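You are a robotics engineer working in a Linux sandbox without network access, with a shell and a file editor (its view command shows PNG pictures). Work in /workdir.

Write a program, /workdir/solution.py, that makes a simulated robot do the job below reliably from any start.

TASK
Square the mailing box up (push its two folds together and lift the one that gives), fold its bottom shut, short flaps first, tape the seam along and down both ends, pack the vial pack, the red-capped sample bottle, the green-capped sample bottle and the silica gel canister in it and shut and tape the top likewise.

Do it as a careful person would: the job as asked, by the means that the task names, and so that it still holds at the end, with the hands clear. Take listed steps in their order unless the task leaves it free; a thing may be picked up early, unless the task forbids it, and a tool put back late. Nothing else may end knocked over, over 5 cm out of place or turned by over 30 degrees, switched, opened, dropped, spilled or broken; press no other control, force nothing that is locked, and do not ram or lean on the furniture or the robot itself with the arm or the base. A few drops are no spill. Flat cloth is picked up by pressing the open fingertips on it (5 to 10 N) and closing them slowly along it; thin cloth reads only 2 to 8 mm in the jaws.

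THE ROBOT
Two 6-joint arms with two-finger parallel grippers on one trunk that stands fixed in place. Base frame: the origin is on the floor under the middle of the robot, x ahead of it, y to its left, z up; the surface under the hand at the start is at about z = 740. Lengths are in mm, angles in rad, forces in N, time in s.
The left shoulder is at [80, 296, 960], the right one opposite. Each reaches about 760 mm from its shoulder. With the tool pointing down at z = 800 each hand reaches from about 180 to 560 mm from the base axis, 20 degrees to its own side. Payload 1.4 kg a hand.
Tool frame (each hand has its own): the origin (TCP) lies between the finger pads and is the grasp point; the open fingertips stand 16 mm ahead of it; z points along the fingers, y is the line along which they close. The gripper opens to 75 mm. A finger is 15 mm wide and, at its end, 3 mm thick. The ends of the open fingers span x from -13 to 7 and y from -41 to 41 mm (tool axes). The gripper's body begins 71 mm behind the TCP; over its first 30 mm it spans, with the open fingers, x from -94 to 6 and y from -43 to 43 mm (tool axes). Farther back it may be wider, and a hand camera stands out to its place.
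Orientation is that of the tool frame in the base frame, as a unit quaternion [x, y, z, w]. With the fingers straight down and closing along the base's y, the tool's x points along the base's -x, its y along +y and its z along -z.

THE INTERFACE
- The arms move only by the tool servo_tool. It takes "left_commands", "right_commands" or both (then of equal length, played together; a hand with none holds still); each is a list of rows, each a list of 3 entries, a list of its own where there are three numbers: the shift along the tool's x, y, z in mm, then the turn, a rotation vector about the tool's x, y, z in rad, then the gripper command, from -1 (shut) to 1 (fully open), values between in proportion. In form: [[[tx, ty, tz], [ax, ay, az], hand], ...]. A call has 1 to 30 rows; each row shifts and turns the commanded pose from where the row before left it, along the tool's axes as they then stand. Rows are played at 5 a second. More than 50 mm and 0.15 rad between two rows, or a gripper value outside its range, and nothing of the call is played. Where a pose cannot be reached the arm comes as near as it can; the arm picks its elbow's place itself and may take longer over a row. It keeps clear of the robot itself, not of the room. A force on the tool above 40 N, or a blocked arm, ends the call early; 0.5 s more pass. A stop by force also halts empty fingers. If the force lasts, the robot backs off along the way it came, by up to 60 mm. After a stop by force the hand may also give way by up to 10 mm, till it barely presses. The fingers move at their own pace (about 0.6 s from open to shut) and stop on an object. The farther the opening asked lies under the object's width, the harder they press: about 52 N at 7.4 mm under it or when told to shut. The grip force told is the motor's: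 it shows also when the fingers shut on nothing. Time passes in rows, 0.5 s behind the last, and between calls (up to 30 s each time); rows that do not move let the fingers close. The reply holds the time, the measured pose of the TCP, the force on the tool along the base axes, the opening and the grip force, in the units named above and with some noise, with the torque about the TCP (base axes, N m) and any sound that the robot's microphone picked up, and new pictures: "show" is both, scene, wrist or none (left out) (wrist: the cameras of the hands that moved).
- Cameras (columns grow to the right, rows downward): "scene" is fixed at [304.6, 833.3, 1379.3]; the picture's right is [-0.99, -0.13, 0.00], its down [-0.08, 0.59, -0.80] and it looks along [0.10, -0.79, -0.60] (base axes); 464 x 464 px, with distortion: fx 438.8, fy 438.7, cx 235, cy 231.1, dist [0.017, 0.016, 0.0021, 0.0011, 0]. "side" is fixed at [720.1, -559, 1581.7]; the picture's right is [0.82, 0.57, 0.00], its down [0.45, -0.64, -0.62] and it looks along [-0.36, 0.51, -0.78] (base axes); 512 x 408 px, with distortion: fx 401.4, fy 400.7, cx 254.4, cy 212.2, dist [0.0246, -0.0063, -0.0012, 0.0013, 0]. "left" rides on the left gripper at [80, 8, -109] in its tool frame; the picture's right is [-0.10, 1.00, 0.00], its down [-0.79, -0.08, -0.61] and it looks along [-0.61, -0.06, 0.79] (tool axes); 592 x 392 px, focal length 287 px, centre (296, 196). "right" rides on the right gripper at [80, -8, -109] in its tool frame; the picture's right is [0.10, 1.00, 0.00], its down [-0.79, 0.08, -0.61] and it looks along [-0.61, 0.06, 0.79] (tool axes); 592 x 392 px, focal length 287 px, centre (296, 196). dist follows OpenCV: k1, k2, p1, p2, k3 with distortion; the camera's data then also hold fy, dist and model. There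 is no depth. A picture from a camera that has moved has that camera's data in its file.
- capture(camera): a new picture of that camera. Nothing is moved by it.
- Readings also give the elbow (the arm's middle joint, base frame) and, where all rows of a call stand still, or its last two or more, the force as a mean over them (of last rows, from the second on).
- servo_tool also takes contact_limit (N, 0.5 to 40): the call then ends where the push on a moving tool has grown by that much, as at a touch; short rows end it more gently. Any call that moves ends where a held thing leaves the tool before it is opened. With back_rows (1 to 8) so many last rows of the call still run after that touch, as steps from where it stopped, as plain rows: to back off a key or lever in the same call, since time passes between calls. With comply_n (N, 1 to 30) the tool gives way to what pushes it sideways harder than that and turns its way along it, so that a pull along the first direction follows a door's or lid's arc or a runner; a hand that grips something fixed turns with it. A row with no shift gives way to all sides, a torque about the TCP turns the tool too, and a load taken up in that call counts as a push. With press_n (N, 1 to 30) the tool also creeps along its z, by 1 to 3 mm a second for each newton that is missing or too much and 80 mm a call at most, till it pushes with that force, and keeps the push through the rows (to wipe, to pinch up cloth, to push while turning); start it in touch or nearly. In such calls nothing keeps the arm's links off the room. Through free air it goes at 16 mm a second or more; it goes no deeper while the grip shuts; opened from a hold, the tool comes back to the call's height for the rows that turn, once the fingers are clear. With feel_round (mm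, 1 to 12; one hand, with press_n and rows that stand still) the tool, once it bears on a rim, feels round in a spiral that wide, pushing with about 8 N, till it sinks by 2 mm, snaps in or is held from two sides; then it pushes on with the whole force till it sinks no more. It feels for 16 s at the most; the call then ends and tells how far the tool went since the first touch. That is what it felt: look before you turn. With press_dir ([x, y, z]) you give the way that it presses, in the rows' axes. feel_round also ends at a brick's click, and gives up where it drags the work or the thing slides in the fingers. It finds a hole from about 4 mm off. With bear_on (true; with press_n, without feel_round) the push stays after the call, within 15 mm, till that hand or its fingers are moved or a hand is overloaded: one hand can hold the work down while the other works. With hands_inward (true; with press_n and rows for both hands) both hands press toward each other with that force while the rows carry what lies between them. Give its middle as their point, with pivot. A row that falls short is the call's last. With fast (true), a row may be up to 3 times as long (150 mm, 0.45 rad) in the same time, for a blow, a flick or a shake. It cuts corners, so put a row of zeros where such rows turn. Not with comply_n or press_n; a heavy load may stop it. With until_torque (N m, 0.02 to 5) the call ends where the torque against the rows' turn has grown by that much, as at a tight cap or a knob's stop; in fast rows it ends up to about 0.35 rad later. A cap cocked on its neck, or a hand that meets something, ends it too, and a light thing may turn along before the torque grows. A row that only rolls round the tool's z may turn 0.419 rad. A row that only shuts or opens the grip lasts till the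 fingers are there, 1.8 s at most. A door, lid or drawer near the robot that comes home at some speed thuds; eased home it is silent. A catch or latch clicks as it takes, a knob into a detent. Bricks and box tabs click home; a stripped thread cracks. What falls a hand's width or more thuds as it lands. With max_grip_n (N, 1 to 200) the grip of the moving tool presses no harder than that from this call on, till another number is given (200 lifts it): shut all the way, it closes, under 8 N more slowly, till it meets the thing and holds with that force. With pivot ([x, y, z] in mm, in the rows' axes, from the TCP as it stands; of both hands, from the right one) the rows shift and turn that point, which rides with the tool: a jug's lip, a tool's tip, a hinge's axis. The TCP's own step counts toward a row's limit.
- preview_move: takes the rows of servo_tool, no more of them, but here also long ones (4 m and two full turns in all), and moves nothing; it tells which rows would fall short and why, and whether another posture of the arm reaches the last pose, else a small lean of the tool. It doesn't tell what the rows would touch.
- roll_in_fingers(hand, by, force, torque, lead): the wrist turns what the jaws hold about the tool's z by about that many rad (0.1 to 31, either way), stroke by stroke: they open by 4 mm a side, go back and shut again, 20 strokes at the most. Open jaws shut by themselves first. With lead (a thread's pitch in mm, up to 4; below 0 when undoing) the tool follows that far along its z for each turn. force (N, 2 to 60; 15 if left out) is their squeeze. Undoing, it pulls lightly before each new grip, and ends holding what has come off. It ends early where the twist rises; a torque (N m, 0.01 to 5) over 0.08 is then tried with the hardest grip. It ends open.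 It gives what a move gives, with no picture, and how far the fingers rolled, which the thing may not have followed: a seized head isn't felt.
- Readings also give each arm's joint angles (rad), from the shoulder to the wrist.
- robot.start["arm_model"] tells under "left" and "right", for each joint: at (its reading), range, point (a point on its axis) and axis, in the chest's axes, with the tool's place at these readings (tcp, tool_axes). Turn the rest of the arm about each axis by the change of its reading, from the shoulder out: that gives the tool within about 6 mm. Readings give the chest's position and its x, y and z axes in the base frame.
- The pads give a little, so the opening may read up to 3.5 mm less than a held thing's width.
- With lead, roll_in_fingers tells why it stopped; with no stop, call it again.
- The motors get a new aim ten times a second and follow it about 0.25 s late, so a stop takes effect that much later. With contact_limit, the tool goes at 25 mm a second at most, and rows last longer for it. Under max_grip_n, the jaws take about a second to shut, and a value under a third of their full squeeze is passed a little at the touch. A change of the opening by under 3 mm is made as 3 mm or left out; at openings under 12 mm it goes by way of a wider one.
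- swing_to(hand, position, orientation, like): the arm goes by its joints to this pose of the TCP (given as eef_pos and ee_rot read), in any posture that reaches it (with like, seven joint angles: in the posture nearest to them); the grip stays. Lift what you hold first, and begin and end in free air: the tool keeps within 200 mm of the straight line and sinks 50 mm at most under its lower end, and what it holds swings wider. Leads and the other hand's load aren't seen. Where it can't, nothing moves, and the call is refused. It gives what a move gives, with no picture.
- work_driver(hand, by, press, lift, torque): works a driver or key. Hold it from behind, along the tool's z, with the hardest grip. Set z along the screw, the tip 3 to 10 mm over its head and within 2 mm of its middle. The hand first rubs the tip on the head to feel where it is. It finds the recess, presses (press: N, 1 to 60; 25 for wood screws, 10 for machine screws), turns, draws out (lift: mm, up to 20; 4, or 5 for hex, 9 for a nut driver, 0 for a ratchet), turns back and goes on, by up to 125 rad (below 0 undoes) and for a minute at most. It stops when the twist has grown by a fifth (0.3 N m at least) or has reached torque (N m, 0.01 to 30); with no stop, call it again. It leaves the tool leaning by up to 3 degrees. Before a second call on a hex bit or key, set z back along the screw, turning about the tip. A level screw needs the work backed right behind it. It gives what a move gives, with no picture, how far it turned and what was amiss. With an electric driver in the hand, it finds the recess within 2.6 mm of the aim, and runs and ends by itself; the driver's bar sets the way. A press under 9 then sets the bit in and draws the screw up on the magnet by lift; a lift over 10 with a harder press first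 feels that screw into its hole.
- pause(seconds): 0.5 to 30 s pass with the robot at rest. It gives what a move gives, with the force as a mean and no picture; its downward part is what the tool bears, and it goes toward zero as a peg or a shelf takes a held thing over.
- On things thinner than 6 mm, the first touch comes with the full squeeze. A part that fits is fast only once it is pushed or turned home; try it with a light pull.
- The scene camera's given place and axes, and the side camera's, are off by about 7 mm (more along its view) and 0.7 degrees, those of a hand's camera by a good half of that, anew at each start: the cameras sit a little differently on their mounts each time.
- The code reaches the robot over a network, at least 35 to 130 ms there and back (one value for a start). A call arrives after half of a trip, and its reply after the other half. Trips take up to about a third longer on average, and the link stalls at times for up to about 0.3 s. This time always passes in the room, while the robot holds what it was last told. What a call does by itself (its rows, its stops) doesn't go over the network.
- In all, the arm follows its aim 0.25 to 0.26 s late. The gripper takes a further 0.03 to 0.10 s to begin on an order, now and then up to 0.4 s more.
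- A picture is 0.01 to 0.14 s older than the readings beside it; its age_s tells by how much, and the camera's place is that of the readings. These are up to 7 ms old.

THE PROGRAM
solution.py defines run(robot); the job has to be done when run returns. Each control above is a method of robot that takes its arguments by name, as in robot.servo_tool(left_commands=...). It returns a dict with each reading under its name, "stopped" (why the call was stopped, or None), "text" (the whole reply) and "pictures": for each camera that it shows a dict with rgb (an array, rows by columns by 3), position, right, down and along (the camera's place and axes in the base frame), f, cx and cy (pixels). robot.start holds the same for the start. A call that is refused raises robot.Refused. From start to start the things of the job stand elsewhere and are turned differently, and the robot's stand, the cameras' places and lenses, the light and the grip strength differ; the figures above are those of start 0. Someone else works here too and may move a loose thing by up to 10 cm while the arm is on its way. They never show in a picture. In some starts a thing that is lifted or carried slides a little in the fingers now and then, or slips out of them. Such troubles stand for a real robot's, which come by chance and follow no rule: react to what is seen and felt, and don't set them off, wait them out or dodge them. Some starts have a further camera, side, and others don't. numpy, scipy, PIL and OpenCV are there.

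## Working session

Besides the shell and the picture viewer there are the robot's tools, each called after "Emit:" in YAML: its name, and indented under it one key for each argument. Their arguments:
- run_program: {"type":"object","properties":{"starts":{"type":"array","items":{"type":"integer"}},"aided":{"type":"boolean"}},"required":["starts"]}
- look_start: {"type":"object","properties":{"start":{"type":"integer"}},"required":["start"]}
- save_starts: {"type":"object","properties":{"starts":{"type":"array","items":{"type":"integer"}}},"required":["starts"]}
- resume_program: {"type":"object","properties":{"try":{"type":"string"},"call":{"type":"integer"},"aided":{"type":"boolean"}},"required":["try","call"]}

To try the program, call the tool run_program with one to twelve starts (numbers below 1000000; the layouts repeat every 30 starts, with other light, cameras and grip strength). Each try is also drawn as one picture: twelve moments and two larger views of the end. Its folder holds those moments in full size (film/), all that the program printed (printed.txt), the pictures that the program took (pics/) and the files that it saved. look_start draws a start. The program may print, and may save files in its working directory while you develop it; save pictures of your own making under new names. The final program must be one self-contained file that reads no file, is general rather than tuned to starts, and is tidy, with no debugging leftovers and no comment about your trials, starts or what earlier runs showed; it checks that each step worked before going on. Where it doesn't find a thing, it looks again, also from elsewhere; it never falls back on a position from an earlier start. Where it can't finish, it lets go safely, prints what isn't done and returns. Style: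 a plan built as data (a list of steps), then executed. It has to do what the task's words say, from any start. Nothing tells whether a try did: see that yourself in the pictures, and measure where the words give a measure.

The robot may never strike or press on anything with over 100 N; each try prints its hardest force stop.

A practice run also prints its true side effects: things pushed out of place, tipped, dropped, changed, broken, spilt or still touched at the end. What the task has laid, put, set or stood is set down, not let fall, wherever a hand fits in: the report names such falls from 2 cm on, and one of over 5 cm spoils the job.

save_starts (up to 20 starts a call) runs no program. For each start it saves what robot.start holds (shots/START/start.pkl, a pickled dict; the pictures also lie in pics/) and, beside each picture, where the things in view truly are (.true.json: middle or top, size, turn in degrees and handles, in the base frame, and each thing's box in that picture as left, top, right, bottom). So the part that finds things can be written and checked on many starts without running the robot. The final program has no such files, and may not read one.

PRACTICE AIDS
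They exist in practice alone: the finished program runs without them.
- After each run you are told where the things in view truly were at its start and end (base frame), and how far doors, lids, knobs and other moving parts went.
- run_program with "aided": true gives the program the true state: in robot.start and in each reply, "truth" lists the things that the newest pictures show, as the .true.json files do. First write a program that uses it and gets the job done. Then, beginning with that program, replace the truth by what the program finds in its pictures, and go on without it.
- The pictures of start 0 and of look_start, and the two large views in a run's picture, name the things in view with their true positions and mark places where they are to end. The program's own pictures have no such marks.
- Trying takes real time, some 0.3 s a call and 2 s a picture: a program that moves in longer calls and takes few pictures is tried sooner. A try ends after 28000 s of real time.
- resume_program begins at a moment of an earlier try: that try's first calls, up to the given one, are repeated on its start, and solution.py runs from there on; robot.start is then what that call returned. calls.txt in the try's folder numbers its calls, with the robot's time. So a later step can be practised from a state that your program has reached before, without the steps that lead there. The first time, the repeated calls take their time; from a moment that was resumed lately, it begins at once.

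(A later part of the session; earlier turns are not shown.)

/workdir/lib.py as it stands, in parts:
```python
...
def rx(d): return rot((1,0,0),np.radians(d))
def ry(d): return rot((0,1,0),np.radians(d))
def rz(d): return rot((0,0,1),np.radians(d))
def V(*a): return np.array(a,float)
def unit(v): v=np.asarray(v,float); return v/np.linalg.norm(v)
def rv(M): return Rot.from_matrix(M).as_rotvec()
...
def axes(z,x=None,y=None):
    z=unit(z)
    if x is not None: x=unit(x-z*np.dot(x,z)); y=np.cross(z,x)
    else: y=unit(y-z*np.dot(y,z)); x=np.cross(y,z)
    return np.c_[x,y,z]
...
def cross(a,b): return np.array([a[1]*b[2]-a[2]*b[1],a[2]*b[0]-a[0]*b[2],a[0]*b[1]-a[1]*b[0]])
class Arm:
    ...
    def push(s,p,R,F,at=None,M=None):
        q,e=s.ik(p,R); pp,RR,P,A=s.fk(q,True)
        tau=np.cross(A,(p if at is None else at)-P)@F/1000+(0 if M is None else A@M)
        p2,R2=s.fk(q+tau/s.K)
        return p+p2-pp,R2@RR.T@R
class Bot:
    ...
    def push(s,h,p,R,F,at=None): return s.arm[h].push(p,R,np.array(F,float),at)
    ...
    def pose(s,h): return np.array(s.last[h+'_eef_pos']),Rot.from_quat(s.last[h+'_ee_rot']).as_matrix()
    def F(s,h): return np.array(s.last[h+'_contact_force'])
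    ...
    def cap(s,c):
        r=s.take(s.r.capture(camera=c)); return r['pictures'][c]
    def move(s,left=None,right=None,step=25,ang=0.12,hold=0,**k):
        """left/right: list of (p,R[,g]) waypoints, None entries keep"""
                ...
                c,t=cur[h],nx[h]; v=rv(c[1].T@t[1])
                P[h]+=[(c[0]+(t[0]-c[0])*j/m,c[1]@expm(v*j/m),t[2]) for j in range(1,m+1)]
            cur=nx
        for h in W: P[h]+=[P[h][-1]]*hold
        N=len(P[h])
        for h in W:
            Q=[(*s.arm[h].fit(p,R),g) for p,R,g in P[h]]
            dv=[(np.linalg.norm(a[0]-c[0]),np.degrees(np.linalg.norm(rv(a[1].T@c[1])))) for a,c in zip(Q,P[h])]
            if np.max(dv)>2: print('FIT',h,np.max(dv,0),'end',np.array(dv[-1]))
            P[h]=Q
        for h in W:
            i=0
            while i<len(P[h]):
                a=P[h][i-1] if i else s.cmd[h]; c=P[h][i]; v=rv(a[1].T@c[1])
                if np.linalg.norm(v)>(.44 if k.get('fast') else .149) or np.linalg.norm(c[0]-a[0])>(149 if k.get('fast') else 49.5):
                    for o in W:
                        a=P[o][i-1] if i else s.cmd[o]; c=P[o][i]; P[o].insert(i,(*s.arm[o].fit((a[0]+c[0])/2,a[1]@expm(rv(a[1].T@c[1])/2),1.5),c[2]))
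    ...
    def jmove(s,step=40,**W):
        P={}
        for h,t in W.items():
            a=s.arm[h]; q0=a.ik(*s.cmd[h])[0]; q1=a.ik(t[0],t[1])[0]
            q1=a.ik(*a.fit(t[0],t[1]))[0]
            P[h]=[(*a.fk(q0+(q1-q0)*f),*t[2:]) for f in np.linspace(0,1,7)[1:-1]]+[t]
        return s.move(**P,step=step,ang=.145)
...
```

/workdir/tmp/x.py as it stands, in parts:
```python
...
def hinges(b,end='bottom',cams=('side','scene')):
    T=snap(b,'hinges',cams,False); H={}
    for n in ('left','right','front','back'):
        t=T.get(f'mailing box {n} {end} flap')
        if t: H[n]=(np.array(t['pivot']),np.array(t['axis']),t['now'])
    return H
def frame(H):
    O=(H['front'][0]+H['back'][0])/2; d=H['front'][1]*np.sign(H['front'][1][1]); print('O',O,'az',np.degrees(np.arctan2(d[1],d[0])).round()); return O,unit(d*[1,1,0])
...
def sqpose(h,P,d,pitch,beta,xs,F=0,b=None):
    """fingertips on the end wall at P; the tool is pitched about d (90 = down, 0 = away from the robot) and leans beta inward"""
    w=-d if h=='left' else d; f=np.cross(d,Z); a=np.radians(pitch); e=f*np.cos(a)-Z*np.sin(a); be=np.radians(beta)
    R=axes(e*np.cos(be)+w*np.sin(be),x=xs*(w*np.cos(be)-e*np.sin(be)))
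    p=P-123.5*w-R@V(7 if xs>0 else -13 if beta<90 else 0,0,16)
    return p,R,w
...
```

Emit:
resume_program:
  try: "054_start0"
  call: 291
  aided: true

```text
start 0: the program ran to its end; ended at 631 s after 108 calls; force stops 0; side effects: none; picture: runs/057_start0/film.png
truly, at the start (base frame, mm): mailing box middle [427.0, 32.0, 742.0], turned -87.0 degrees; vial pack middle [358.0, 258.0, 759.0], turned -87.0 degrees; mailing box inside top [383.0, 30.0, 828.0], turned -87.0 degrees; red-capped sample bottle middle [301.0, -331.0, 775.0], turned -74.0 degrees; green-capped sample bottle middle [554.0, 244.0, 775.0], turned 61.0 degrees; silica gel canister middle [598.0, 375.0, 761.0], turned -93.0 degrees; mailing box back bottom flap middle [341.0, -142.0, 752.0], turned to 0.0 degrees (shut 90.0, open 0.0); mailing box right bottom flap middle [347.0, -177.0, 745.0], turned to -0.0 degrees (shut 90.0, open 0.0); mailing box back wall middle [435.0, -138.0, 752.0], turned to 178.0 degrees (shut 90.0, open 0.0); mailing box right wall middle [437.0, -173.0, 745.0], turned to 2.0 degrees (shut 90.0, open 0.0); mailing box front bottom flap middle [333.0, 28.0, 742.0], turned to 0.0 degrees (shut 90.0, open 0.0); mailing box left bottom flap middle [336.0, 63.0, 749.0], turned to 0.0 degrees (shut 90.0, open 0.0); mailing box left wall middle [426.0, 67.0, 749.0], turned to 2.0 degrees (shut 90.0, open 0.0); mailing box back top flap middle [529.0, -133.0, 752.0], turned to 0.0 degrees (shut 90.0, open 0.0); mailing box right top flap middle [527.0, -169.0, 745.0], turned to -0.0 degrees (shut 90.0, open 0.0); mailing box front top flap middle [521.0, 36.0, 742.0], turned to 0.0 degrees (shut 90.0, open 0.0)
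truly, at the end (base frame, mm): mailing box middle [469.0, -15.0, 876.0], turned -55.0 degrees; vial pack middle [358.0, 258.0, 759.0], turned -87.0 degrees; mailing box inside top [540.0, 35.0, 921.0], turned -55.0 degrees; red-capped sample bottle middle [301.0, -331.0, 775.0], turned -74.0 degrees; green-capped sample bottle middle [554.0, 245.0, 775.0], turned 62.0 degrees; silica gel canister middle [598.0, 375.0, 761.0], turned -93.0 degrees; mailing box right wall middle [612.0, -68.0, 876.0], turned to 87.9 degrees (shut 90.0, open 0.0); mailing box left wall middle [472.0, 132.0, 876.0], turned to 87.9 degrees (shut 90.0, open 0.0); mailing box right top flap middle [611.0, -68.0, 787.0], turned to 0.0 degrees (shut 90.0, open 0.0); mailing box right bottom flap middle [588.0, -32.0, 915.0], turned to 101.6 degrees (shut 90.0, open 0.0); mailing box left bottom flap middle [495.0, 96.0, 919.0], turned to 95.1 degrees (shut 90.0, open 0.0); mailing box left top flap middle [472.0, 132.0, 787.0], turned to 0.8 degrees (shut 90.0, open 0.0); mailing box front bottom flap middle [504.0, 10.0, 927.0], turned to 90.1 degrees (shut 90.0, open 0.0); mailing box back bottom flap middle [579.0, 55.0, 927.0], turned to 89.7 degrees (shut 90.0, open 0.0); mailing box back wall middle [615.0, 80.0, 876.0], turned to 92.1 degrees (shut 90.0, open 0.0); mailing box front top flap middle [469.0, -15.0, 783.0], turned to 0.6 degrees (shut 90.0, open 0.0)
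truly, parts that move: mailing box back bottom flap turns from 90 (shut) to 0 (open) degrees: 0 at the start, 0 to 90.3 on the way, 89.7 at the end; mailing box right bottom flap turns from 90 (shut) to 0 (open) degrees: -0 at the start, -0 to 102.5 on the way, 101.6 at the end; mailing box back wall turns from 90 (shut) to 0 (open) degrees: 178 at the start, 92.1 to 178 on the way, 92.1 at the end; mailing box right wall turns from 90 (shut) to 0 (open) degrees: 2 at the start, 2 to 87.9 on the way, 87.9 at the end; mailing box front bottom flap turns from 90 (shut) to 0 (open) degrees: 0 at the start, 0 to 90.4 on the way, 90.1 at the end; mailing box left bottom flap turns from 90 (shut) to 0 (open) degrees: 0 at the start, 0 to 95.9 on the way, 95.1 at the end; mailing box left wall turns from 90 (shut) to 0 (open) degrees: 2 at the start, 2 to 87.9 on the way, 87.9 at the end; mailing box back top flap turns from 90 (shut) to 0 (open) degrees: 0 at the start, 0 to 3.1 on the way, 3.1 at the end
4.5]
FIT right [0.4 4.5] end [0.4 4.5]
FIT right [0.4 4.7] end [0.4 4.7]
64 -1 10 50 [5. 0. 1.] [1. 0. 2.] [12. -4. 13.] [6. 2. 5.] [12. -2.  6.] [3. 1. 4.]
FIT right [0.4 4.5] end [0.4 4.5]
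FIT right [ 0.9 10.7] end [ 0.9 10.7]
FIT right [0.6 7.7] end [0.6 7.7]
FIT right [0.4 4.5] end [0.4 4.5]
FIT right [0.3 3. ] end [0.3 3. ]
FIT right [0.3 3. ] end [0.3 3. ]
FIT right [0.3 3. ] end [0.3 3. ]
FIT right [0.3 3.1] end [0.3 3.1]
55 -1 10 50 [-3. -3.  2.] [1. 0. 3.] [-5. -7.  6.] [3. 1. 5.] [-2. -9.  7.] [3. 1. 3.]
FIT right [0.3 3. ] end [0.3 3. ]
FIT right [0.6 7.7] end [0.6 7.7]
FIT right [0.3 3.7] end [0.3 3.7]
45 -1 10 50 [4. 4. 2.] [-1. -0. -0.] [10.  2.  3.] [1. 0. 3.] [10.  0.  1.] [1. 0. 3.]
FIT right [0.3 3.7] end [0.3 3.7]
FIT right [ 1.4 10.1] end [ 1.4 10.1]
FIT left [0.3 4.3] end [0.3 4.3]
FIT right [0.9 6.3] end [0.9 6.3]
FIT left [0.3 4.8] end [0.3 4.8]
FIT right [0.8 5.6] end [0.8 5.6]
FIT left [0.3 4.8] end [0.3 4.8]
FIT right [0.8 5.6] end [0.8 5.6]
FIT left [0.3 4.8] end [0.3 4.8]
FIT right [0.8 5.9] end [0.8 5.9]
FIT left [0.7 9.2] end [0.7 9.2]
FIT right [ 1.7 11. ] end [ 1.7 11. ]
55 1 6 50 [-2. -3.  7.] [3. 2. 1.] [-2. -1.  6.] [3. 1. 1.] [ 6. -2. 11.] [ 5.  2. -3.]
FIT left [0.3 4.8] end [0.3 4.8]
FIT right [0.8 5.9] end [0.8 5.6]
FIT right [ 1.4 10.1] end [ 1.4 10.1]
55 1 10 25 [-4.  2.  0.] [0. 0. 0.] [-5. -2. 18.] [0. 1. 1.] [17.  8. 20.] [1. 9. 9.]
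FIT left [ 1.2 12.1] end [ 1.2 12.1]
FIT right [1.4 8.8] end [1.4 8.8]
FIT left [ 1.3 14.4] end [ 1.3 14.4]
FIT right [0.8 4.9] end [0.8 4.9]
FIT left [ 1.1 15.7] end [ 1.1 15.7]
FIT right [0.6 4.1] end [0.6 4.1]
FIT left [ 1.1 15.7] end [ 1.1 15.7]
FIT right [0.6 4.1] end [0.6 4.1]
FIT left [ 1.1 15.6] end [ 1.1 15.6]
FIT right [0.7 4.8] end [0.7 4.8]
FIT left [ 1.5 19.5] end [ 1.5 19.5]
FIT right [ 2.  12.5] end [ 2.  12.5]
35 1 10 50 [  6. -19.  18.] [8. 6. 4.] [  4. -20.  19.] [9. 7. 5.] [ 14. -24.  26.] [14. 10.  3.]
FIT left [ 1.1 15.7] end [ 1.1 15.7]
FIT right [0.7 4.8] end [0.6 4.1]
FIT left [ 1.2 12.1] end [ 1.2 12.1]
FIT right [1.4 8.8] end [1.4 8.8]
FIT left [ 1.5 14.1] end [ 1.5 14.1]
FIT left [ 1.6 16.5] end [ 1.6 16.5]
FIT left [ 1.4 18.2] end [ 1.4 18.2]
FIT left [ 1.4 18.2] end [ 1.4 18.2]
FIT left [ 1.4 18.2] end [ 1.4 18.2]
FIT left [ 1.7 20.4] end [ 1.7 20.4]
FIT right [0.5 3.1] end [0.5 3.1]
20 1 10 50 [ 12. -20.  19.] [9. 6. 2.] [ 10. -21.  20.] [10.  7.  4.] [ 16. -24.  25.] [14.  9. -0.]
FIT left [ 1.4 18.2] end [ 1.4 18.2]
FIT left [ 1.5 14.1] end [ 1.5 14.1]
```

```bash
cd /workdir; grep -v FIT runs/057_start0/printed.txt
```

```text
72 1 10 50 [0. 1. 2.] [ 0. -0.  2.] [ 0.  0. 24.] [ 0. -0.  2.] [16. -1. 15.] [5. 4. 6.]
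64 1 10 50 [2. 2. 1.] [1. 0. 4.] [ 8. -0. 11.] [6. 2. 7.] [12.  2.  6.] [3. 1. 4.]
64 -1 10 50 [5. 0. 1.] [1. 0. 2.] [12. -4. 13.] [6. 2. 5.] [12. -2.  6.] [3. 1. 4.]
55 -1 10 50 [-3. -3.  2.] [1. 0. 3.] [-5. -7.  6.] [3. 1. 5.] [-2. -9.  7.] [3. 1. 3.]
45 -1 10 50 [4. 4. 2.] [-1. -0. -0.] [10.  2.  3.] [1. 0. 3.] [10.  0.  1.] [1. 0. 3.]
55 1 6 50 [-2. -3.  7.] [3. 2. 1.] [-2. -1.  6.] [3. 1. 1.] [ 6. -2. 11.] [ 5.  2. -3.]
55 1 10 25 [-4.  2.  0.] [0. 0. 0.] [-5. -2. 18.] [0. 1. 1.] [17.  8. 20.] [1. 9. 9.]
35 1 10 50 [  6. -19.  18.] [8. 6. 4.] [  4. -20.  19.] [9. 7. 5.] [ 14. -24.  26.] [14. 10.  3.]
20 1 10 50 [ 12. -20.  19.] [9. 6. 2.] [ 10. -21.  20.] [10.  7.  4.] [ 16. -24.  25.] [14.  9. -0.]
```

```bash
cd /workdir
cat > exp/e27.py <<'E'
SG={"left":-1,"right":1}
def bp(b):
    T={}
    for c in('side','scene'): b.cap(c); T.update({t['name'].replace('mailing box ',''):t for t in b.log[-1][0]['truth']})
    f=T.get('front bottom flap') or T.get('front top flap'); k=T.get('back wall') or T.get('left wall') or T.get('right wall'); m=T['mailing box']
    d=np.array(f['axis']); d*=np.sign(d[1]); u=np.array(k['axis']); u*=np.sign(u@(np.array(f['pivot'])-m['centre']))*(1 if 'bottom' in f['name'] else -1); B=axes(u,y=d)
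    return np.array(m['centre'])+B@V(85,0,51),B
def main(b):
    H=('left','right'); beta=62; F=12
    O,B0=bp(b); az=90+np.degrees(rv(B0))[2]; print(O,az); P0=O+B0@V(-60,0,-78)
    def at(h,P,az,pi,F=0,gap=0):
        p,R,w=sqpose(h,P,rz(az)@V(1,0,0),pi,beta,1); return b.push(h,p-gap*w,R,F*w+(F>0)*.6*Z,p+16*R[:,2])+(-1,)
    go=lambda *a,step=8,**k:b.move(**{h:at(h,*a) for h in H},step=step,ang=.06,hold=1)
    def rep(t):
        O1,B=bp(b); o=''
        for h in H: p,R=b.pose(h); o+=f" {h[0]} {(B.T@(p+R@V(7,0,16)-O1)).round()} F{b.F(h).round()}"
        print(t,O1.round(),np.degrees(rv(B)).round(),o)
    go(P0,az,40,0,25,step=20); go(P0,az,40,0,5); rep('near'); go(P0,az,40,F); rep('sq')
    P1=V(410,0,940)
    for f in (.2,.4,.6,.8,1): go(P0+(P1-P0)*f,az+(90-az)*f,40+55*f,F); rep(f)
    go(V(410,0,910),90,95,F); rep('dn'); go(V(410,0,882),90,95,F); rep('dn'); go(V(410,0,885),90,95,0,30); rep('free')
E
cat exp/fold2.py exp/gun.py exp/flip.py exp/e27.py > tmp/x.py;  ./mk tmp/x.py 54 291
```

```text
/workdir/runs/054_start0 477.4 291 477.4 s servo_tool
```

Emit:
resume_program:
  try: "054_start0"
  call: 291
  aided: true

```text
start 0: the program ran to its end; ended at 499 s after 33 calls; force stops 0; side effects: none; picture: runs/058_start0/film.png
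truly, at the start (base frame, mm): mailing box middle [427.0, 32.0, 742.0], turned -87.0 degrees; vial pack middle [358.0, 258.0, 759.0], turned -87.0 degrees; mailing box inside top [383.0, 30.0, 828.0], turned -87.0 degrees; red-capped sample bottle middle [301.0, -331.0, 775.0], turned -74.0 degrees; green-capped sample bottle middle [554.0, 244.0, 775.0], turned 61.0 degrees; silica gel canister middle [598.0, 375.0, 761.0], turned -93.0 degrees; mailing box back bottom flap middle [341.0, -142.0, 752.0], turned to 0.0 degrees (shut 90.0, open 0.0); mailing box right bottom flap middle [347.0, -177.0, 745.0], turned to -0.0 degrees (shut 90.0, open 0.0); mailing box back wall middle [435.0, -138.0, 752.0], turned to 178.0 degrees (shut 90.0, open 0.0); mailing box right wall middle [437.0, -173.0, 745.0], turned to 2.0 degrees (shut 90.0, open 0.0); mailing box front bottom flap middle [333.0, 28.0, 742.0], turned to 0.0 degrees (shut 90.0, open 0.0); mailing box left bottom flap middle [336.0, 63.0, 749.0], turned to 0.0 degrees (shut 90.0, open 0.0); mailing box left wall middle [426.0, 67.0, 749.0], turned to 2.0 degrees (shut 90.0, open 0.0); mailing box back top flap middle [529.0, -133.0, 752.0], turned to 0.0 degrees (shut 90.0, open 0.0); mailing box right top flap middle [527.0, -169.0, 745.0], turned to -0.0 degrees (shut 90.0, open 0.0); mailing box front top flap middle [521.0, 36.0, 742.0], turned to 0.0 degrees (shut 90.0, open 0.0)
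truly, at the end (base frame, mm): mailing box middle [404.0, -27.0, 876.0], turned -73.0 degrees; vial pack middle [358.0, 258.0, 759.0], turned -87.0 degrees; mailing box inside top [487.0, -2.0, 921.0], turned -73.0 degrees; red-capped sample bottle middle [301.0, -331.0, 775.0], turned -74.0 degrees; green-capped sample bottle middle [554.0, 245.0, 775.0], turned 62.0 degrees; silica gel canister middle [598.0, 375.0, 761.0], turned -93.0 degrees; mailing box left wall middle [453.0, 112.0, 876.0], turned to 87.9 degrees (shut 90.0, open 0.0); mailing box right wall middle [524.0, -121.0, 876.0], turned to 87.9 degrees (shut 90.0, open 0.0); mailing box left bottom flap middle [464.0, 71.0, 919.0], turned to 95.7 degrees (shut 90.0, open 0.0); mailing box left top flap middle [453.0, 111.0, 787.0], turned to 0.9 degrees (shut 90.0, open 0.0); mailing box right bottom flap middle [513.0, -80.0, 914.0], turned to 102.5 degrees (shut 90.0, open 0.0); mailing box right top flap middle [523.0, -121.0, 787.0], turned to -0.0 degrees (shut 90.0, open 0.0); mailing box front bottom flap middle [446.0, -14.0, 927.0], turned to 90.4 degrees (shut 90.0, open 0.0); mailing box front top flap middle [404.0, -27.0, 783.0], turned to -0.8 degrees (shut 90.0, open 0.0); mailing box back bottom flap middle [531.0, 5.0, 927.0], turned to 90.3 degrees (shut 90.0, open 0.0); mailing box back wall middle [572.0, 18.0, 876.0], turned to 92.1 degrees (shut 90.0, open 0.0)
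truly, parts that move: mailing box back bottom flap turns from 90 (shut) to 0 (open) degrees: 0 at the start, 0 to 90.3 on the way, 90.3 at the end; mailing box right bottom flap turns from 90 (shut) to 0 (open) degrees: -0 at the start, -0 to 102.5 on the way, 102.5 at the end; mailing box back wall turns from 90 (shut) to 0 (open) degrees: 178 at the start, 92.1 to 178 on the way, 92.1 at the end; mailing box right wall turns from 90 (shut) to 0 (open) degrees: 2 at the start, 2 to 87.9 on the way, 87.9 at the end; mailing box front bottom flap turns from 90 (shut) to 0 (open) degrees: 0 at the start, 0 to 90.4 on the way, 90.4 at the end; mailing box left bottom flap turns from 90 (shut) to 0 (open) degrees: 0 at the start, 0 to 95.9 on the way, 95.7 at the end; mailing box left wall turns from 90 (shut) to 0 (open) degrees: 2 at the start, 2 to 87.9 on the way, 87.9 at the end; mailing box back top flap turns from 90 (shut) to 0 (open) degrees: 0 at the start, 0 to 1.2 on the way, 1.2 at the end
[466.9  -9.4 927. ] 99.18054195762615
near [467.  -9. 927.] [0. 0. 9.]  l [-62. 130. -76.] F[1. 1. 1.] r [ -61. -130.  -79.] F[ 2. -1. -0.]
sq [474.  -1. 928.] [ 1. -0. 14.]  l [-65. 121. -75.] F[-3. 11.  0.] r [ -82. -122.  -75.] F[ 2. -9. -1.]
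0.2 [474.   0. 930.] [ 1.  0. 16.]  l [-62. 121. -61.] F[-3. 10. -1.] r [ -85. -122.  -60.] F[ 0. -8.  0.]
0.4 [478.   1. 931.] [ 2.  0. 13.]  l [-64. 122. -44.] F[-3. 12. -0.] r [ -86. -121.  -40.] F[  2. -11.  -0.]
0.6 [485.  -1. 927.] [ 0.  0. 17.]  l [-65. 123. -12.] F[ 2. -0. -2.] r [-112.  -79.  -17.] F[-0. -0. -1.]
0.8 [485.  -2. 927.] [ 0.  0. 17.]  l [-59. 125.   9.] F[-2. -1.  2.] r [-110.  -76.    6.] F[-1.  1. -0.]
1 [485.  -2. 927.] [ 0.  0. 17.]  l [-53. 126.  27.] F[-3. -1.  1.] r [-111.  -73.   24.] F[ 3. -2. -2.]
dn [485.  -2. 927.] [ 0.  0. 17.]  l [-51. 125.  -2.] F[ 1. -0.  1.] r [-108.  -74.   -0.] F[-0. -1.  1.]
dn [485.  -2. 927.] [ 0.  0. 17.]  l [-50. 126. -29.] F[-1. -1.  1.] r [-109.  -73.  -29.] F[-0.  0.  1.]
free [485.  -2. 927.] [ 0.  0. 17.]  l [-29. 170. -40.] F[-1. -2.  0.] r [-116. -122.  -40.] F[-1.  1. -0.]
```

```bash
cd /workdir; cat > exp/e28.py <<'E'
exec_=0
def main(b):
    O=V(467,-9.4,929); d=rz(99)@V(1,0,0); n=np.cross(Z,d)
    b.move(**{h:(b.cmd[h][0]+110*Z,None,-1) for h in('left','right')})
    P=O+100*d; R=rx(-12)@ry(-10)@D; at=lambda F,up=0:b.push('left',P+up*Z-R@V(0,0,16),R,-F*Z,P)
    b.jmove(left=at(0,30)); b.move(left=[at(0),at(10),at(20)],step=8)
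    h='right'
    for kind,lean in [(1,0),(1,10),(1,20),(1,30),(1,45),(1,60),(-1,12),(-1,30),(-1,50),(0,15),(0,30),(0,50)]:
        z=ry(-12*(lean>12))@(d*np.sin(np.radians(lean))-Z*np.cos(np.radians(lean))); R=axes(z,x=d*kind) if kind else axes(z,x=n); t=V(7*kind,0,16)
        P=O-100*d; at=lambda y,F,up=0:b.push(h,P+y*n+up*Z-R@t,R,-F*Z,P+y*n)
        b.jmove(right=at(0,0,40)); b.move(right=[at(0,0,5),at(0,8)],step=10); o=[]
        for y in (35,-35,35):
            b.move(right=at(y,8),step=10,hold=1); p,Rr=b.pose(h); o.append(((p+Rr@t-P)@n,b.F(h)@n,b.F(h)[2]))
        o=np.array(o); b.cap('side'); m=b.truth['mailing box']
        print(kind,lean,'travel',np.abs(np.diff(o[:,0])),'Fn',o[:,1],'Fz',o[:,2].mean().round(),m['centre'],m['yaw']); b.move(right=[at(10,8),at(10,0,40)],step=15)
E
cat exp/fold2.py exp/gun.py exp/flip.py exp/e28.py > tmp/x.py;  ./mk tmp/x.py 54 291
```

```text
/workdir/runs/054_start0 477.4 291 477.4 s servo_tool
```

Emit:
resume_program:
  try: "054_start0"
  call: 291
  aided: true

```text
start 0: the program ran to its end; ended at 649 s after 87 calls; force stops 0; side effects: post carton front bottom is still touched; picture: runs/059_start0/film.png
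truly, at the start (base frame, mm): mailing box middle [427.0, 32.0, 742.0], turned -87.0 degrees; vial pack middle [358.0, 258.0, 759.0], turned -87.0 degrees; mailing box inside top [383.0, 30.0, 828.0], turned -87.0 degrees; red-capped sample bottle middle [301.0, -331.0, 775.0], turned -74.0 degrees; green-capped sample bottle middle [554.0, 244.0, 775.0], turned 61.0 degrees; silica gel canister middle [598.0, 375.0, 761.0], turned -93.0 degrees; mailing box back bottom flap middle [341.0, -142.0, 752.0], turned to 0.0 degrees (shut 90.0, open 0.0); mailing box right bottom flap middle [347.0, -177.0, 745.0], turned to -0.0 degrees (shut 90.0, open 0.0); mailing box back wall middle [435.0, -138.0, 752.0], turned to 178.0 degrees (shut 90.0, open 0.0); mailing box right wall middle [437.0, -173.0, 745.0], turned to 2.0 degrees (shut 90.0, open 0.0); mailing box front bottom flap middle [333.0, 28.0, 742.0], turned to 0.0 degrees (shut 90.0, open 0.0); mailing box left bottom flap middle [336.0, 63.0, 749.0], turned to 0.0 degrees (shut 90.0, open 0.0); mailing box left wall middle [426.0, 67.0, 749.0], turned to 2.0 degrees (shut 90.0, open 0.0); mailing box back top flap middle [529.0, -133.0, 752.0], turned to 0.0 degrees (shut 90.0, open 0.0); mailing box right top flap middle [527.0, -169.0, 745.0], turned to -0.0 degrees (shut 90.0, open 0.0); mailing box front top flap middle [521.0, 36.0, 742.0], turned to 0.0 degrees (shut 90.0, open 0.0)
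truly, at the end (base frame, mm): mailing box middle [387.0, -27.0, 876.0], turned -79.0 degrees; vial pack middle [358.0, 258.0, 759.0], turned -87.0 degrees; mailing box inside top [473.0, -12.0, 921.0], turned -79.0 degrees; red-capped sample bottle middle [301.0, -331.0, 775.0], turned -74.0 degrees; green-capped sample bottle middle [554.0, 245.0, 775.0], turned 62.0 degrees; silica gel canister middle [598.0, 375.0, 761.0], turned -93.0 degrees; mailing box left bottom flap middle [457.0, 64.0, 913.0], turned to 103.2 degrees (shut 90.0, open 0.0); mailing box right bottom flap middle [489.0, -92.0, 914.0], turned to 102.4 degrees (shut 90.0, open 0.0); mailing box left wall middle [451.0, 106.0, 876.0], turned to 88.3 degrees (shut 90.0, open 0.0); mailing box right wall middle [495.0, -134.0, 876.0], turned to 88.3 degrees (shut 90.0, open 0.0); mailing box front bottom flap middle [430.0, -20.0, 927.0], turned to 90.7 degrees (shut 90.0, open 0.0); mailing box back bottom flap middle [516.0, -8.0, 927.0], turned to 89.6 degrees (shut 90.0, open 0.0); mailing box back wall middle [559.0, -1.0, 876.0], turned to 91.7 degrees (shut 90.0, open 0.0); mailing box left top flap middle [451.0, 105.0, 786.0], turned to 0.8 degrees (shut 90.0, open 0.0); mailing box right top flap middle [495.0, -134.0, 787.0], turned to -0.0 degrees (shut 90.0, open 0.0); mailing box front top flap middle [388.0, -27.0, 783.0], turned to 1.0 degrees (shut 90.0, open 0.0)
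truly, parts that move: mailing box back bottom flap turns from 90 (shut) to 0 (open) degrees: 0 at the start, 0 to 90.3 on the way, 89.6 at the end; mailing box right bottom flap turns from 90 (shut) to 0 (open) degrees: -0 at the start, -0 to 102.5 on the way, 102.4 at the end; mailing box back wall turns from 90 (shut) to 0 (open) degrees: 178 at the start, 91.7 to 178 on the way, 91.7 at the end; mailing box right wall turns from 90 (shut) to 0 (open) degrees: 2 at the start, 2 to 88.3 on the way, 88.3 at the end; mailing box front bottom flap turns from 90 (shut) to 0 (open) degrees: 0 at the start, 0 to 90.7 on the way, 90.7 at the end; mailing box left bottom flap turns from 90 (shut) to 0 (open) degrees: 0 at the start, 0 to 103.2 on the way, 103.2 at the end; mailing box left wall turns from 90 (shut) to 0 (open) degrees: 2 at the start, 2 to 88.3 on the way, 88.3 at the end; mailing box back top flap turns from 90 (shut) to 0 (open) degrees: 0 at the start, 0 to 15.4 on the way, 9.3 at the end
FIT right [0.7 4.6] end [0.7 4.6]
FIT right [ 1.8 17.1] end [ 1.8 17.1]
1 0 travel [26.5 25.9] Fn [-5.1  5.4 -3.2] Fz 8.0 [380.0, -24.0, 876.0] -81.0
FIT right [0.5 3.5] end [0.5 3.5]
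FIT right [0.3 2. ] end [0.3 2. ]
1 10 travel [37.2 33.4] Fn [-1.4 11.9 -0.7] Fz 6.0 [380.0, -29.0, 876.0] -79.0
1 20 travel [23.2 24.5] Fn [-7.9  6.5 -5.3] Fz 8.0 [381.0, -28.0, 876.0] -79.0
1 30 travel [27.1 26.8] Fn [-9.1  8.5 -4.6] Fz 9.0 [379.0, -29.0, 876.0] -79.0
1 45 travel [32.2 33.1] Fn [-5.   6.4 -5.7] Fz 10.0 [375.0, -30.0, 875.0] -79.0
1 60 travel [41.4 42.4] Fn [-5.1  7.  -6.3] Fz 11.0 [370.0, -30.0, 875.0] -79.0
FIT right [0.7 4.4] end [0.7 4.4]
FIT right [ 1.8 17.1] end [ 1.8 17.1]
-1 12 travel [27.2 26.5] Fn [-5.8  1.3 -4.7] Fz 8.0 [382.0, -28.0, 876.0] -79.0
FIT right [0.5 3.2] end [0.5 3.2]
-1 30 travel [22.1 22.1] Fn [-5.   7.2 -4.7] Fz 9.0 [381.0, -28.0, 876.0] -79.0
-1 50 travel [43.5 46.3] Fn [-0.9  6.8 -2.1] Fz 12.0 [396.0, -26.0, 876.0] -79.0
0 15 travel [22.6 22.8] Fn [-5.4  9.8 -6.8] Fz 8.0 [384.0, -28.0, 876.0] -79.0
0 30 travel [18.4 18.2] Fn [-5.7  6.5 -5.4] Fz 8.0 [380.0, -29.0, 876.0] -80.0
0 50 travel [42.9 41.2] Fn [-5.6  7.  -2.3] Fz 9.0 [383.0, -28.0, 876.0] -79.0
```

```bash
cd /workdir; cat > exp/e29.py <<'E'
def main(b):
    h='right'; b.move(right=(b.cmd[h][0]+V(10,-110,0),None))
    for beta,xs,F in((62,1,0),(62,1,7),(76,1,7),(45,1,7),(62,-1,7),(62,1,3)):
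        O,d=frame(hinges(b)); n=np.cross(Z,d); P=O-55*Z+45*n
        def at(v,F,gap=0):
            p,R,w=sqpose(h,P+v,d,55,beta,xs); return b.push(h,p-gap*w,R,F*w,p+16*R[:,2])
        b.jmove(right=at(0*Z,0,30)); b.move(right=at(0*Z,F,15*(F==0)),step=8); o=[]
        for v in (25*Z,-25*Z,25*Z,0*Z,25*n,-25*n,25*n):
            b.move(right=at(v,F,15*(F==0)),step=10,hold=1); p,Rr=b.pose(h); e=unit(v+1e-6*Z)*(1 if v.sum()*n.sum()>0 or 1 else 1); r=p+Rr@V(7 if xs>0 else -13,0,16)-P
            o.append((r@n,r[2],b.F(h)@n,b.F(h)[2]))
        o=np.array(o); print(beta,xs,F,'z',o[:3,1],'Fz',o[:3,3],'n',o[4:,0],'Fn',o[4:,2],'Fd',(b.F(h)@d).round()); b.move(right=at(0*Z,0,30))
E
cat exp/fold2.py exp/gun.py exp/flip.py exp/e29.py > tmp/x.py;  ./mk tmp/x.py 59 378
```

```text
/workdir/runs/059_start0 649.0 378 649.0 s servo_tool
```

Emit:
resume_program:
  try: "059_start0"
  call: 378
  aided: true

```text
start 0: the program ran to its end; ended at 762 s after 73 calls; force stops 0; side effects: post carton back bottom is still touched; post carton front bottom is still touched; picture: runs/060_start0/film.png
truly, at the start (base frame, mm): mailing box middle [427.0, 32.0, 742.0], turned -87.0 degrees; vial pack middle [358.0, 258.0, 759.0], turned -87.0 degrees; mailing box inside top [383.0, 30.0, 828.0], turned -87.0 degrees; red-capped sample bottle middle [301.0, -331.0, 775.0], turned -74.0 degrees; green-capped sample bottle middle [554.0, 244.0, 775.0], turned 61.0 degrees; silica gel canister middle [598.0, 375.0, 761.0], turned -93.0 degrees; mailing box back bottom flap middle [341.0, -142.0, 752.0], turned to 0.0 degrees (shut 90.0, open 0.0); mailing box right bottom flap middle [347.0, -177.0, 745.0], turned to -0.0 degrees (shut 90.0, open 0.0); mailing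 box back wall middle [435.0, -138.0, 752.0], turned to 178.0 degrees (shut 90.0, open 0.0); mailing box right wall middle [437.0, -173.0, 745.0], turned to 2.0 degrees (shut 90.0, open 0.0); mailing box front bottom flap middle [333.0, 28.0, 742.0], turned to 0.0 degrees (shut 90.0, open 0.0); mailing box left bottom flap middle [336.0, 63.0, 749.0], turned to 0.0 degrees (shut 90.0, open 0.0); mailing box left wall middle [426.0, 67.0, 749.0], turned to 2.0 degrees (shut 90.0, open 0.0); mailing box back top flap middle [529.0, -133.0, 752.0], turned to 0.0 degrees (shut 90.0, open 0.0); mailing box right top flap middle [527.0, -169.0, 745.0], turned to -0.0 degrees (shut 90.0, open 0.0); mailing box front top flap middle [521.0, 36.0, 742.0], turned to 0.0 degrees (shut 90.0, open 0.0)
truly, at the end (base frame, mm): mailing box middle [384.0, -13.0, 876.0], turned -80.0 degrees; vial pack middle [358.0, 258.0, 759.0], turned -87.0 degrees; mailing box inside top [470.0, 2.0, 921.0], turned -80.0 degrees; red-capped sample bottle middle [301.0, -331.0, 775.0], turned -74.0 degrees; green-capped sample bottle middle [554.0, 245.0, 775.0], turned 62.0 degrees; silica gel canister middle [598.0, 375.0, 761.0], turned -93.0 degrees; mailing box left bottom flap middle [456.0, 78.0, 913.0], turned to 103.3 degrees (shut 90.0, open 0.0); mailing box right wall middle [491.0, -120.0, 876.0], turned to 88.5 degrees (shut 90.0, open 0.0); mailing box left wall middle [450.0, 120.0, 876.0], turned to 88.5 degrees (shut 90.0, open 0.0); mailing box right top flap middle [491.0, -120.0, 787.0], turned to -0.0 degrees (shut 90.0, open 0.0); mailing box right bottom flap middle [485.0, -78.0, 914.0], turned to 102.3 degrees (shut 90.0, open 0.0); mailing box front bottom flap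 middle [427.0, -6.0, 927.0], turned to 90.7 degrees (shut 90.0, open 0.0); mailing box back bottom flap middle [514.0, 5.0, 928.0], turned to 89.1 degrees (shut 90.0, open 0.0); mailing box back wall middle [556.0, 13.0, 876.0], turned to 91.5 degrees (shut 90.0, open 0.0); mailing box left top flap middle [450.0, 119.0, 786.0], turned to 0.7 degrees (shut 90.0, open 0.0); mailing box front top flap middle [385.0, -13.0, 783.0], turned to 0.9 degrees (shut 90.0, open 0.0)
truly, parts that move: mailing box back bottom flap turns from 90 (shut) to 0 (open) degrees: 0 at the start, 0 to 90.3 on the way, 89.1 at the end; mailing box right bottom flap turns from 90 (shut) to 0 (open) degrees: -0 at the start, -0 to 102.5 on the way, 102.3 at the end; mailing box back wall turns from 90 (shut) to 0 (open) degrees: 178 at the start, 91.5 to 178 on the way, 91.5 at the end; mailing box right wall turns from 90 (shut) to 0 (open) degrees: 2 at the start, 2 to 88.5 on the way, 88.5 at the end; mailing box front bottom flap turns from 90 (shut) to 0 (open) degrees: 0 at the start, 0 to 90.7 on the way, 90.7 at the end; mailing box left bottom flap turns from 90 (shut) to 0 (open) degrees: 0 at the start, 0 to 103.3 on the way, 103.3 at the end; mailing box left wall turns from 90 (shut) to 0 (open) degrees: 2 at the start, 2 to 88.5 on the way, 88.5 at the end; mailing box back top flap turns from 90 (shut) to 0 (open) degrees: 0 at the start, 0 to 15.4 on the way, 9.3 at the end
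FIT right [0.3 2.3] end [0.3 2.3]
hinges lbf=103 lw=88 fbf=91 bbf=90 rw=88 rbf=102 bw=92 [387.0, -28.0, 876.0] -79.0 90
O [473. -14. 927.] az 100.0
62 1 0 z [ 20.4 -22.4  20.8] Fz [-0.9  1.3 -1.2] n [ 26.2 -23.1  26.2] Fn [-1.3  1.8 -1.9] Fd -1.0
hinges lbf=103 rw=88 lw=88 rbf=102 fbf=91 bbf=89 bw=92 [387.0, -28.0, 876.0] -79.0 90
O [473. -14. 927.] az 100.0
62 1 7 z [ 23.2 -20.6  23.1] Fz [-0.2  0.  -1.1] n [ 28.2 -20.4  28.8] Fn [-1.7  2.2 -1.8] Fd -4.0
hinges lbf=103 rw=88 lw=88 rbf=102 fbf=91 bbf=89 bw=92 [387.0, -27.0, 876.0] -80.0 90
O [473.  -13.5 927. ] az 100.0
76 1 7 z [17.5 -6.4 16.7] Fz [-2.2  3.4 -2.6] n [ 25.5 -18.4  28.4] Fn [-3.4  4.1 -4.1] Fd -1.0
  TXT the right forearm leant on something, up to 4 N
hinges lbf=103 rw=88 lw=88 fbf=91 rbf=102 bbf=89 bw=92 [384.0, -14.0, 876.0] -80.0 90
O [470.  -1. 927.] az 100.0
45 1 7 z [ 24.3 -21.   23.2] Fz [-1.   1.1 -0.5] n [ 30.2 -19.   29.3] Fn [-0.7  1.8 -2.3] Fd -6.0
hinges lbf=103 rw=88 lw=88 rbf=102 fbf=91 bbf=89 bw=92 [384.0, -13.0, 876.0] -80.0 90
O [470.   -0.5 927. ] az 100.0
62 -1 7 z [ 26.9 -17.5  25.7] Fz [-1.1  0.5 -2. ] n [ 31.  -18.6  31. ] Fn [-0.5  2.8 -1.3] Fd -4.0
hinges lbf=103 rw=88 lw=88 fbf=91 rbf=102 bbf=89 bw=92 [384.0, -13.0, 876.0] -80.0 90
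O [470.   0. 927.] az 100.0
62 1 3 z [ 23.1 -20.5  23.4] Fz [ 0.3  0.9 -1.6] n [ 27.3 -22.   26.9] Fn [-2.   2.  -1.2] Fd -4.0
```

```bash
cd /workdir; cat > exp/e29.py <<'E'
def main(b):
    O=V(467,-9.4,929); d=rz(99)@V(1,0,0); n=np.cross(Z,d)
    b.move(right=(b.cmd['right'][0]+110*Z,None,-1))
    P=O-60*d; R=rx(12)@ry(-10)@D; at=lambda F,up=0:b.push('right',P+up*Z-R@V(0,0,16),R,-F*Z,P)
    b.jmove(right=at(0,30)); b.move(right=[at(0),at(10),at(20)],step=8)
    h='left'; F=7
    for beta,xs,g,dep,nn in((62,1,-1,55,-50),(68,1,-1,55,-50),(74,1,-1,55,-50),(80,1,-1,55,-50),(88,1,-1,55,-50),(68,-1,-1,55,-50),(78,-1,-1,55,-50),(80,0,-1,55,-50),(68,0,-1,55,-50),(55,0,-1,55,-50),(62,1,-1,25,0),(62,1,-1,118,-20)):
        b.cap('side'); m=b.truth['mailing box']; d=rz(m['yaw']+180)@V(1,0,0); n=np.cross(Z,d); O=V(*m['centre'][:2],927)-85*n+3.5*d; P=O-dep*Z+nn*n
        def at(v,F,gap=0):
            p,R,w=sqpose(h,P+v,d,40,beta,xs or 1)
            if xs==0: T=p+R@V(7,0,16); R=R@rz(90); p=T-R@V(0,0,16)
            return b.push(h,p-gap*w,R,F*w,p+16*R[:,2])+(g,)
        b.jmove(left=at(0*Z,0,30)); b.move(left=at(0*Z,F),step=8); o=[]
        for v in (20*n,-20*n,20*n):
            b.move(left=at(v,F),step=10,hold=1); p,Rr=b.pose(h); r=p+Rr@V(0,0,16)-P; o.append((r@n,b.F(h)@n))
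        o=np.array(o); print(beta,xs,dep,'travel',np.abs(np.diff(o[:,0])),'Fn',o[:,1],'Fd',(b.F(h)@d).round(),(r@d).round()); b.move(left=at(0*Z,0,30))
E
cat exp/fold2.py exp/gun.py exp/flip.py exp/e29.py > tmp/x.py; sed -i "s/if np.max(dv)>2:/if np.max(dv)>6 and np.max(dv[-1])>4:/" lib.py; ./mk tmp/x.py 54 291
```

```text
/workdir/runs/054_start0 477.4 291 477.4 s servo_tool
```

Emit:
resume_program:
  try: "054_start0"
  call: 291
  aided: true

```text
start 0: the program ran to its end; ended at 609 s after 87 calls; force stops 0; side effects: post carton front bottom is still touched; picture: runs/061_start0/film.png
truly, at the start (base frame, mm): mailing box middle [427.0, 32.0, 742.0], turned -87.0 degrees; vial pack middle [358.0, 258.0, 759.0], turned -87.0 degrees; mailing box inside top [383.0, 30.0, 828.0], turned -87.0 degrees; red-capped sample bottle middle [301.0, -331.0, 775.0], turned -74.0 degrees; green-capped sample bottle middle [554.0, 244.0, 775.0], turned 61.0 degrees; silica gel canister middle [598.0, 375.0, 761.0], turned -93.0 degrees; mailing box back bottom flap middle [341.0, -142.0, 752.0], turned to 0.0 degrees (shut 90.0, open 0.0); mailing box right bottom flap middle [347.0, -177.0, 745.0], turned to -0.0 degrees (shut 90.0, open 0.0); mailing box back wall middle [435.0, -138.0, 752.0], turned to 178.0 degrees (shut 90.0, open 0.0); mailing box right wall middle [437.0, -173.0, 745.0], turned to 2.0 degrees (shut 90.0, open 0.0); mailing box front bottom flap middle [333.0, 28.0, 742.0], turned to 0.0 degrees (shut 90.0, open 0.0); mailing box left bottom flap middle [336.0, 63.0, 749.0], turned to 0.0 degrees (shut 90.0, open 0.0); mailing box left wall middle [426.0, 67.0, 749.0], turned to 2.0 degrees (shut 90.0, open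 0.0); mailing box back top flap middle [529.0, -133.0, 752.0], turned to 0.0 degrees (shut 90.0, open 0.0); mailing box right top flap middle [527.0, -169.0, 745.0], turned to -0.0 degrees (shut 90.0, open 0.0); mailing box front top flap middle [521.0, 36.0, 742.0], turned to 0.0 degrees (shut 90.0, open 0.0)
truly, at the end (base frame, mm): mailing box middle [406.0, -30.0, 876.0], turned -96.0 degrees; vial pack middle [358.0, 258.0, 759.0], turned -87.0 degrees; mailing box inside top [492.0, -40.0, 921.0], turned -96.0 degrees; red-capped sample bottle middle [301.0, -331.0, 775.0], turned -74.0 degrees; green-capped sample bottle middle [583.0, 244.0, 775.0], turned 64.0 degrees; silica gel canister middle [598.0, 375.0, 761.0], turned -93.0 degrees; mailing box right bottom flap middle [484.0, -122.0, 914.0], turned to 102.4 degrees (shut 90.0, open 0.0); mailing box left top flap middle [505.0, 77.0, 787.0], turned to 2.7 degrees (shut 90.0, open 0.0); mailing box front bottom flap middle [448.0, -35.0, 927.0], turned to 90.5 degrees (shut 90.0, open 0.0); mailing box back bottom flap middle [534.0, -50.0, 927.0], turned to 89.6 degrees (shut 90.0, open 0.0); mailing box left wall middle [505.0, 79.0, 876.0], turned to 87.9 degrees (shut 90.0, open 0.0); mailing box right wall middle [478.0, -164.0, 876.0], turned to 87.9 degrees (shut 90.0, open 0.0); mailing box back wall middle [577.0, -55.0, 876.0], turned to 92.1 degrees (shut 90.0, open 0.0); mailing box left bottom flap middle [499.0, 36.0, 918.0], turned to 97.3 degrees (shut 90.0, open 0.0); mailing box right top flap middle [478.0, -164.0, 786.0], turned to -0.0 degrees (shut 90.0, open 0.0); mailing box front top flap middle [407.0, -30.0, 783.0], turned to 2.2 degrees (shut 90.0, open 0.0)
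truly, parts that move: mailing box back bottom flap turns from 90 (shut) to 0 (open) degrees: 0 at the start, 0 to 90.3 on the way, 89.6 at the end; mailing box right bottom flap turns from 90 (shut) to 0 (open) degrees: -0 at the start, -0 to 102.5 on the way, 102.4 at the end; mailing box back wall turns from 90 (shut) to 0 (open) degrees: 178 at the start, 92 to 178 on the way, 92.1 at the end; mailing box right wall turns from 90 (shut) to 0 (open) degrees: 2 at the start, 2 to 88 on the way, 87.9 at the end; mailing box front bottom flap turns from 90 (shut) to 0 (open) degrees: 0 at the start, 0 to 90.5 on the way, 90.5 at the end; mailing box left bottom flap turns from 90 (shut) to 0 (open) degrees: 0 at the start, 0 to 97.3 on the way, 97.3 at the end; mailing box left wall turns from 90 (shut) to 0 (open) degrees: 2 at the start, 2 to 88 on the way, 87.9 at the end; mailing box back top flap turns from 90 (shut) to 0 (open) degrees: 0 at the start, -6.4 to 1.2 on the way, -6.3 at the end
62 1 55 travel [23.5 28. ] Fn [-3.5  6.2 -1.1] Fd 0.0 116.0
68 1 55 travel [24.2 26.5] Fn [-2.2  2.8 -1.4] Fd 1.0 116.0
74 1 55 travel [23.4 26.2] Fn [-3.2  2.6 -2.4] Fd 1.0 117.0
80 1 55 travel [24.  25.1] Fn [-2.3  3.5 -2.9] Fd 1.0 116.0
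88 1 55 travel [22.8 21.2] Fn [-4.5  2.2 -1. ] Fd 5.0 116.0
68 -1 55 travel [24.4 27.5] Fn [-3.8  2.8 -4.4] Fd 4.0 115.0
78 -1 55 travel [25.5 27.2] Fn [-4.   3.8 -2.9] Fd 3.0 114.0
80 0 55 travel [24.7 24.1] Fn [-5.   4.4 -3.4] Fd 2.0 115.0
68 0 55 travel [21.6 23.7] Fn [-3.9  4.3 -4. ] Fd 4.0 115.0
55 0 55 travel [38.7 39.3] Fn [-2.5  3.4 -2.9] Fd 5.0 117.0
62 1 25 travel [26.7 26.8] Fn [-3.1  5.2 -4.3] Fd 3.0 121.0
62 1 118 travel [24.4 25. ] Fn [-5.6  4.6 -3.4] Fd 3.0 120.0
```

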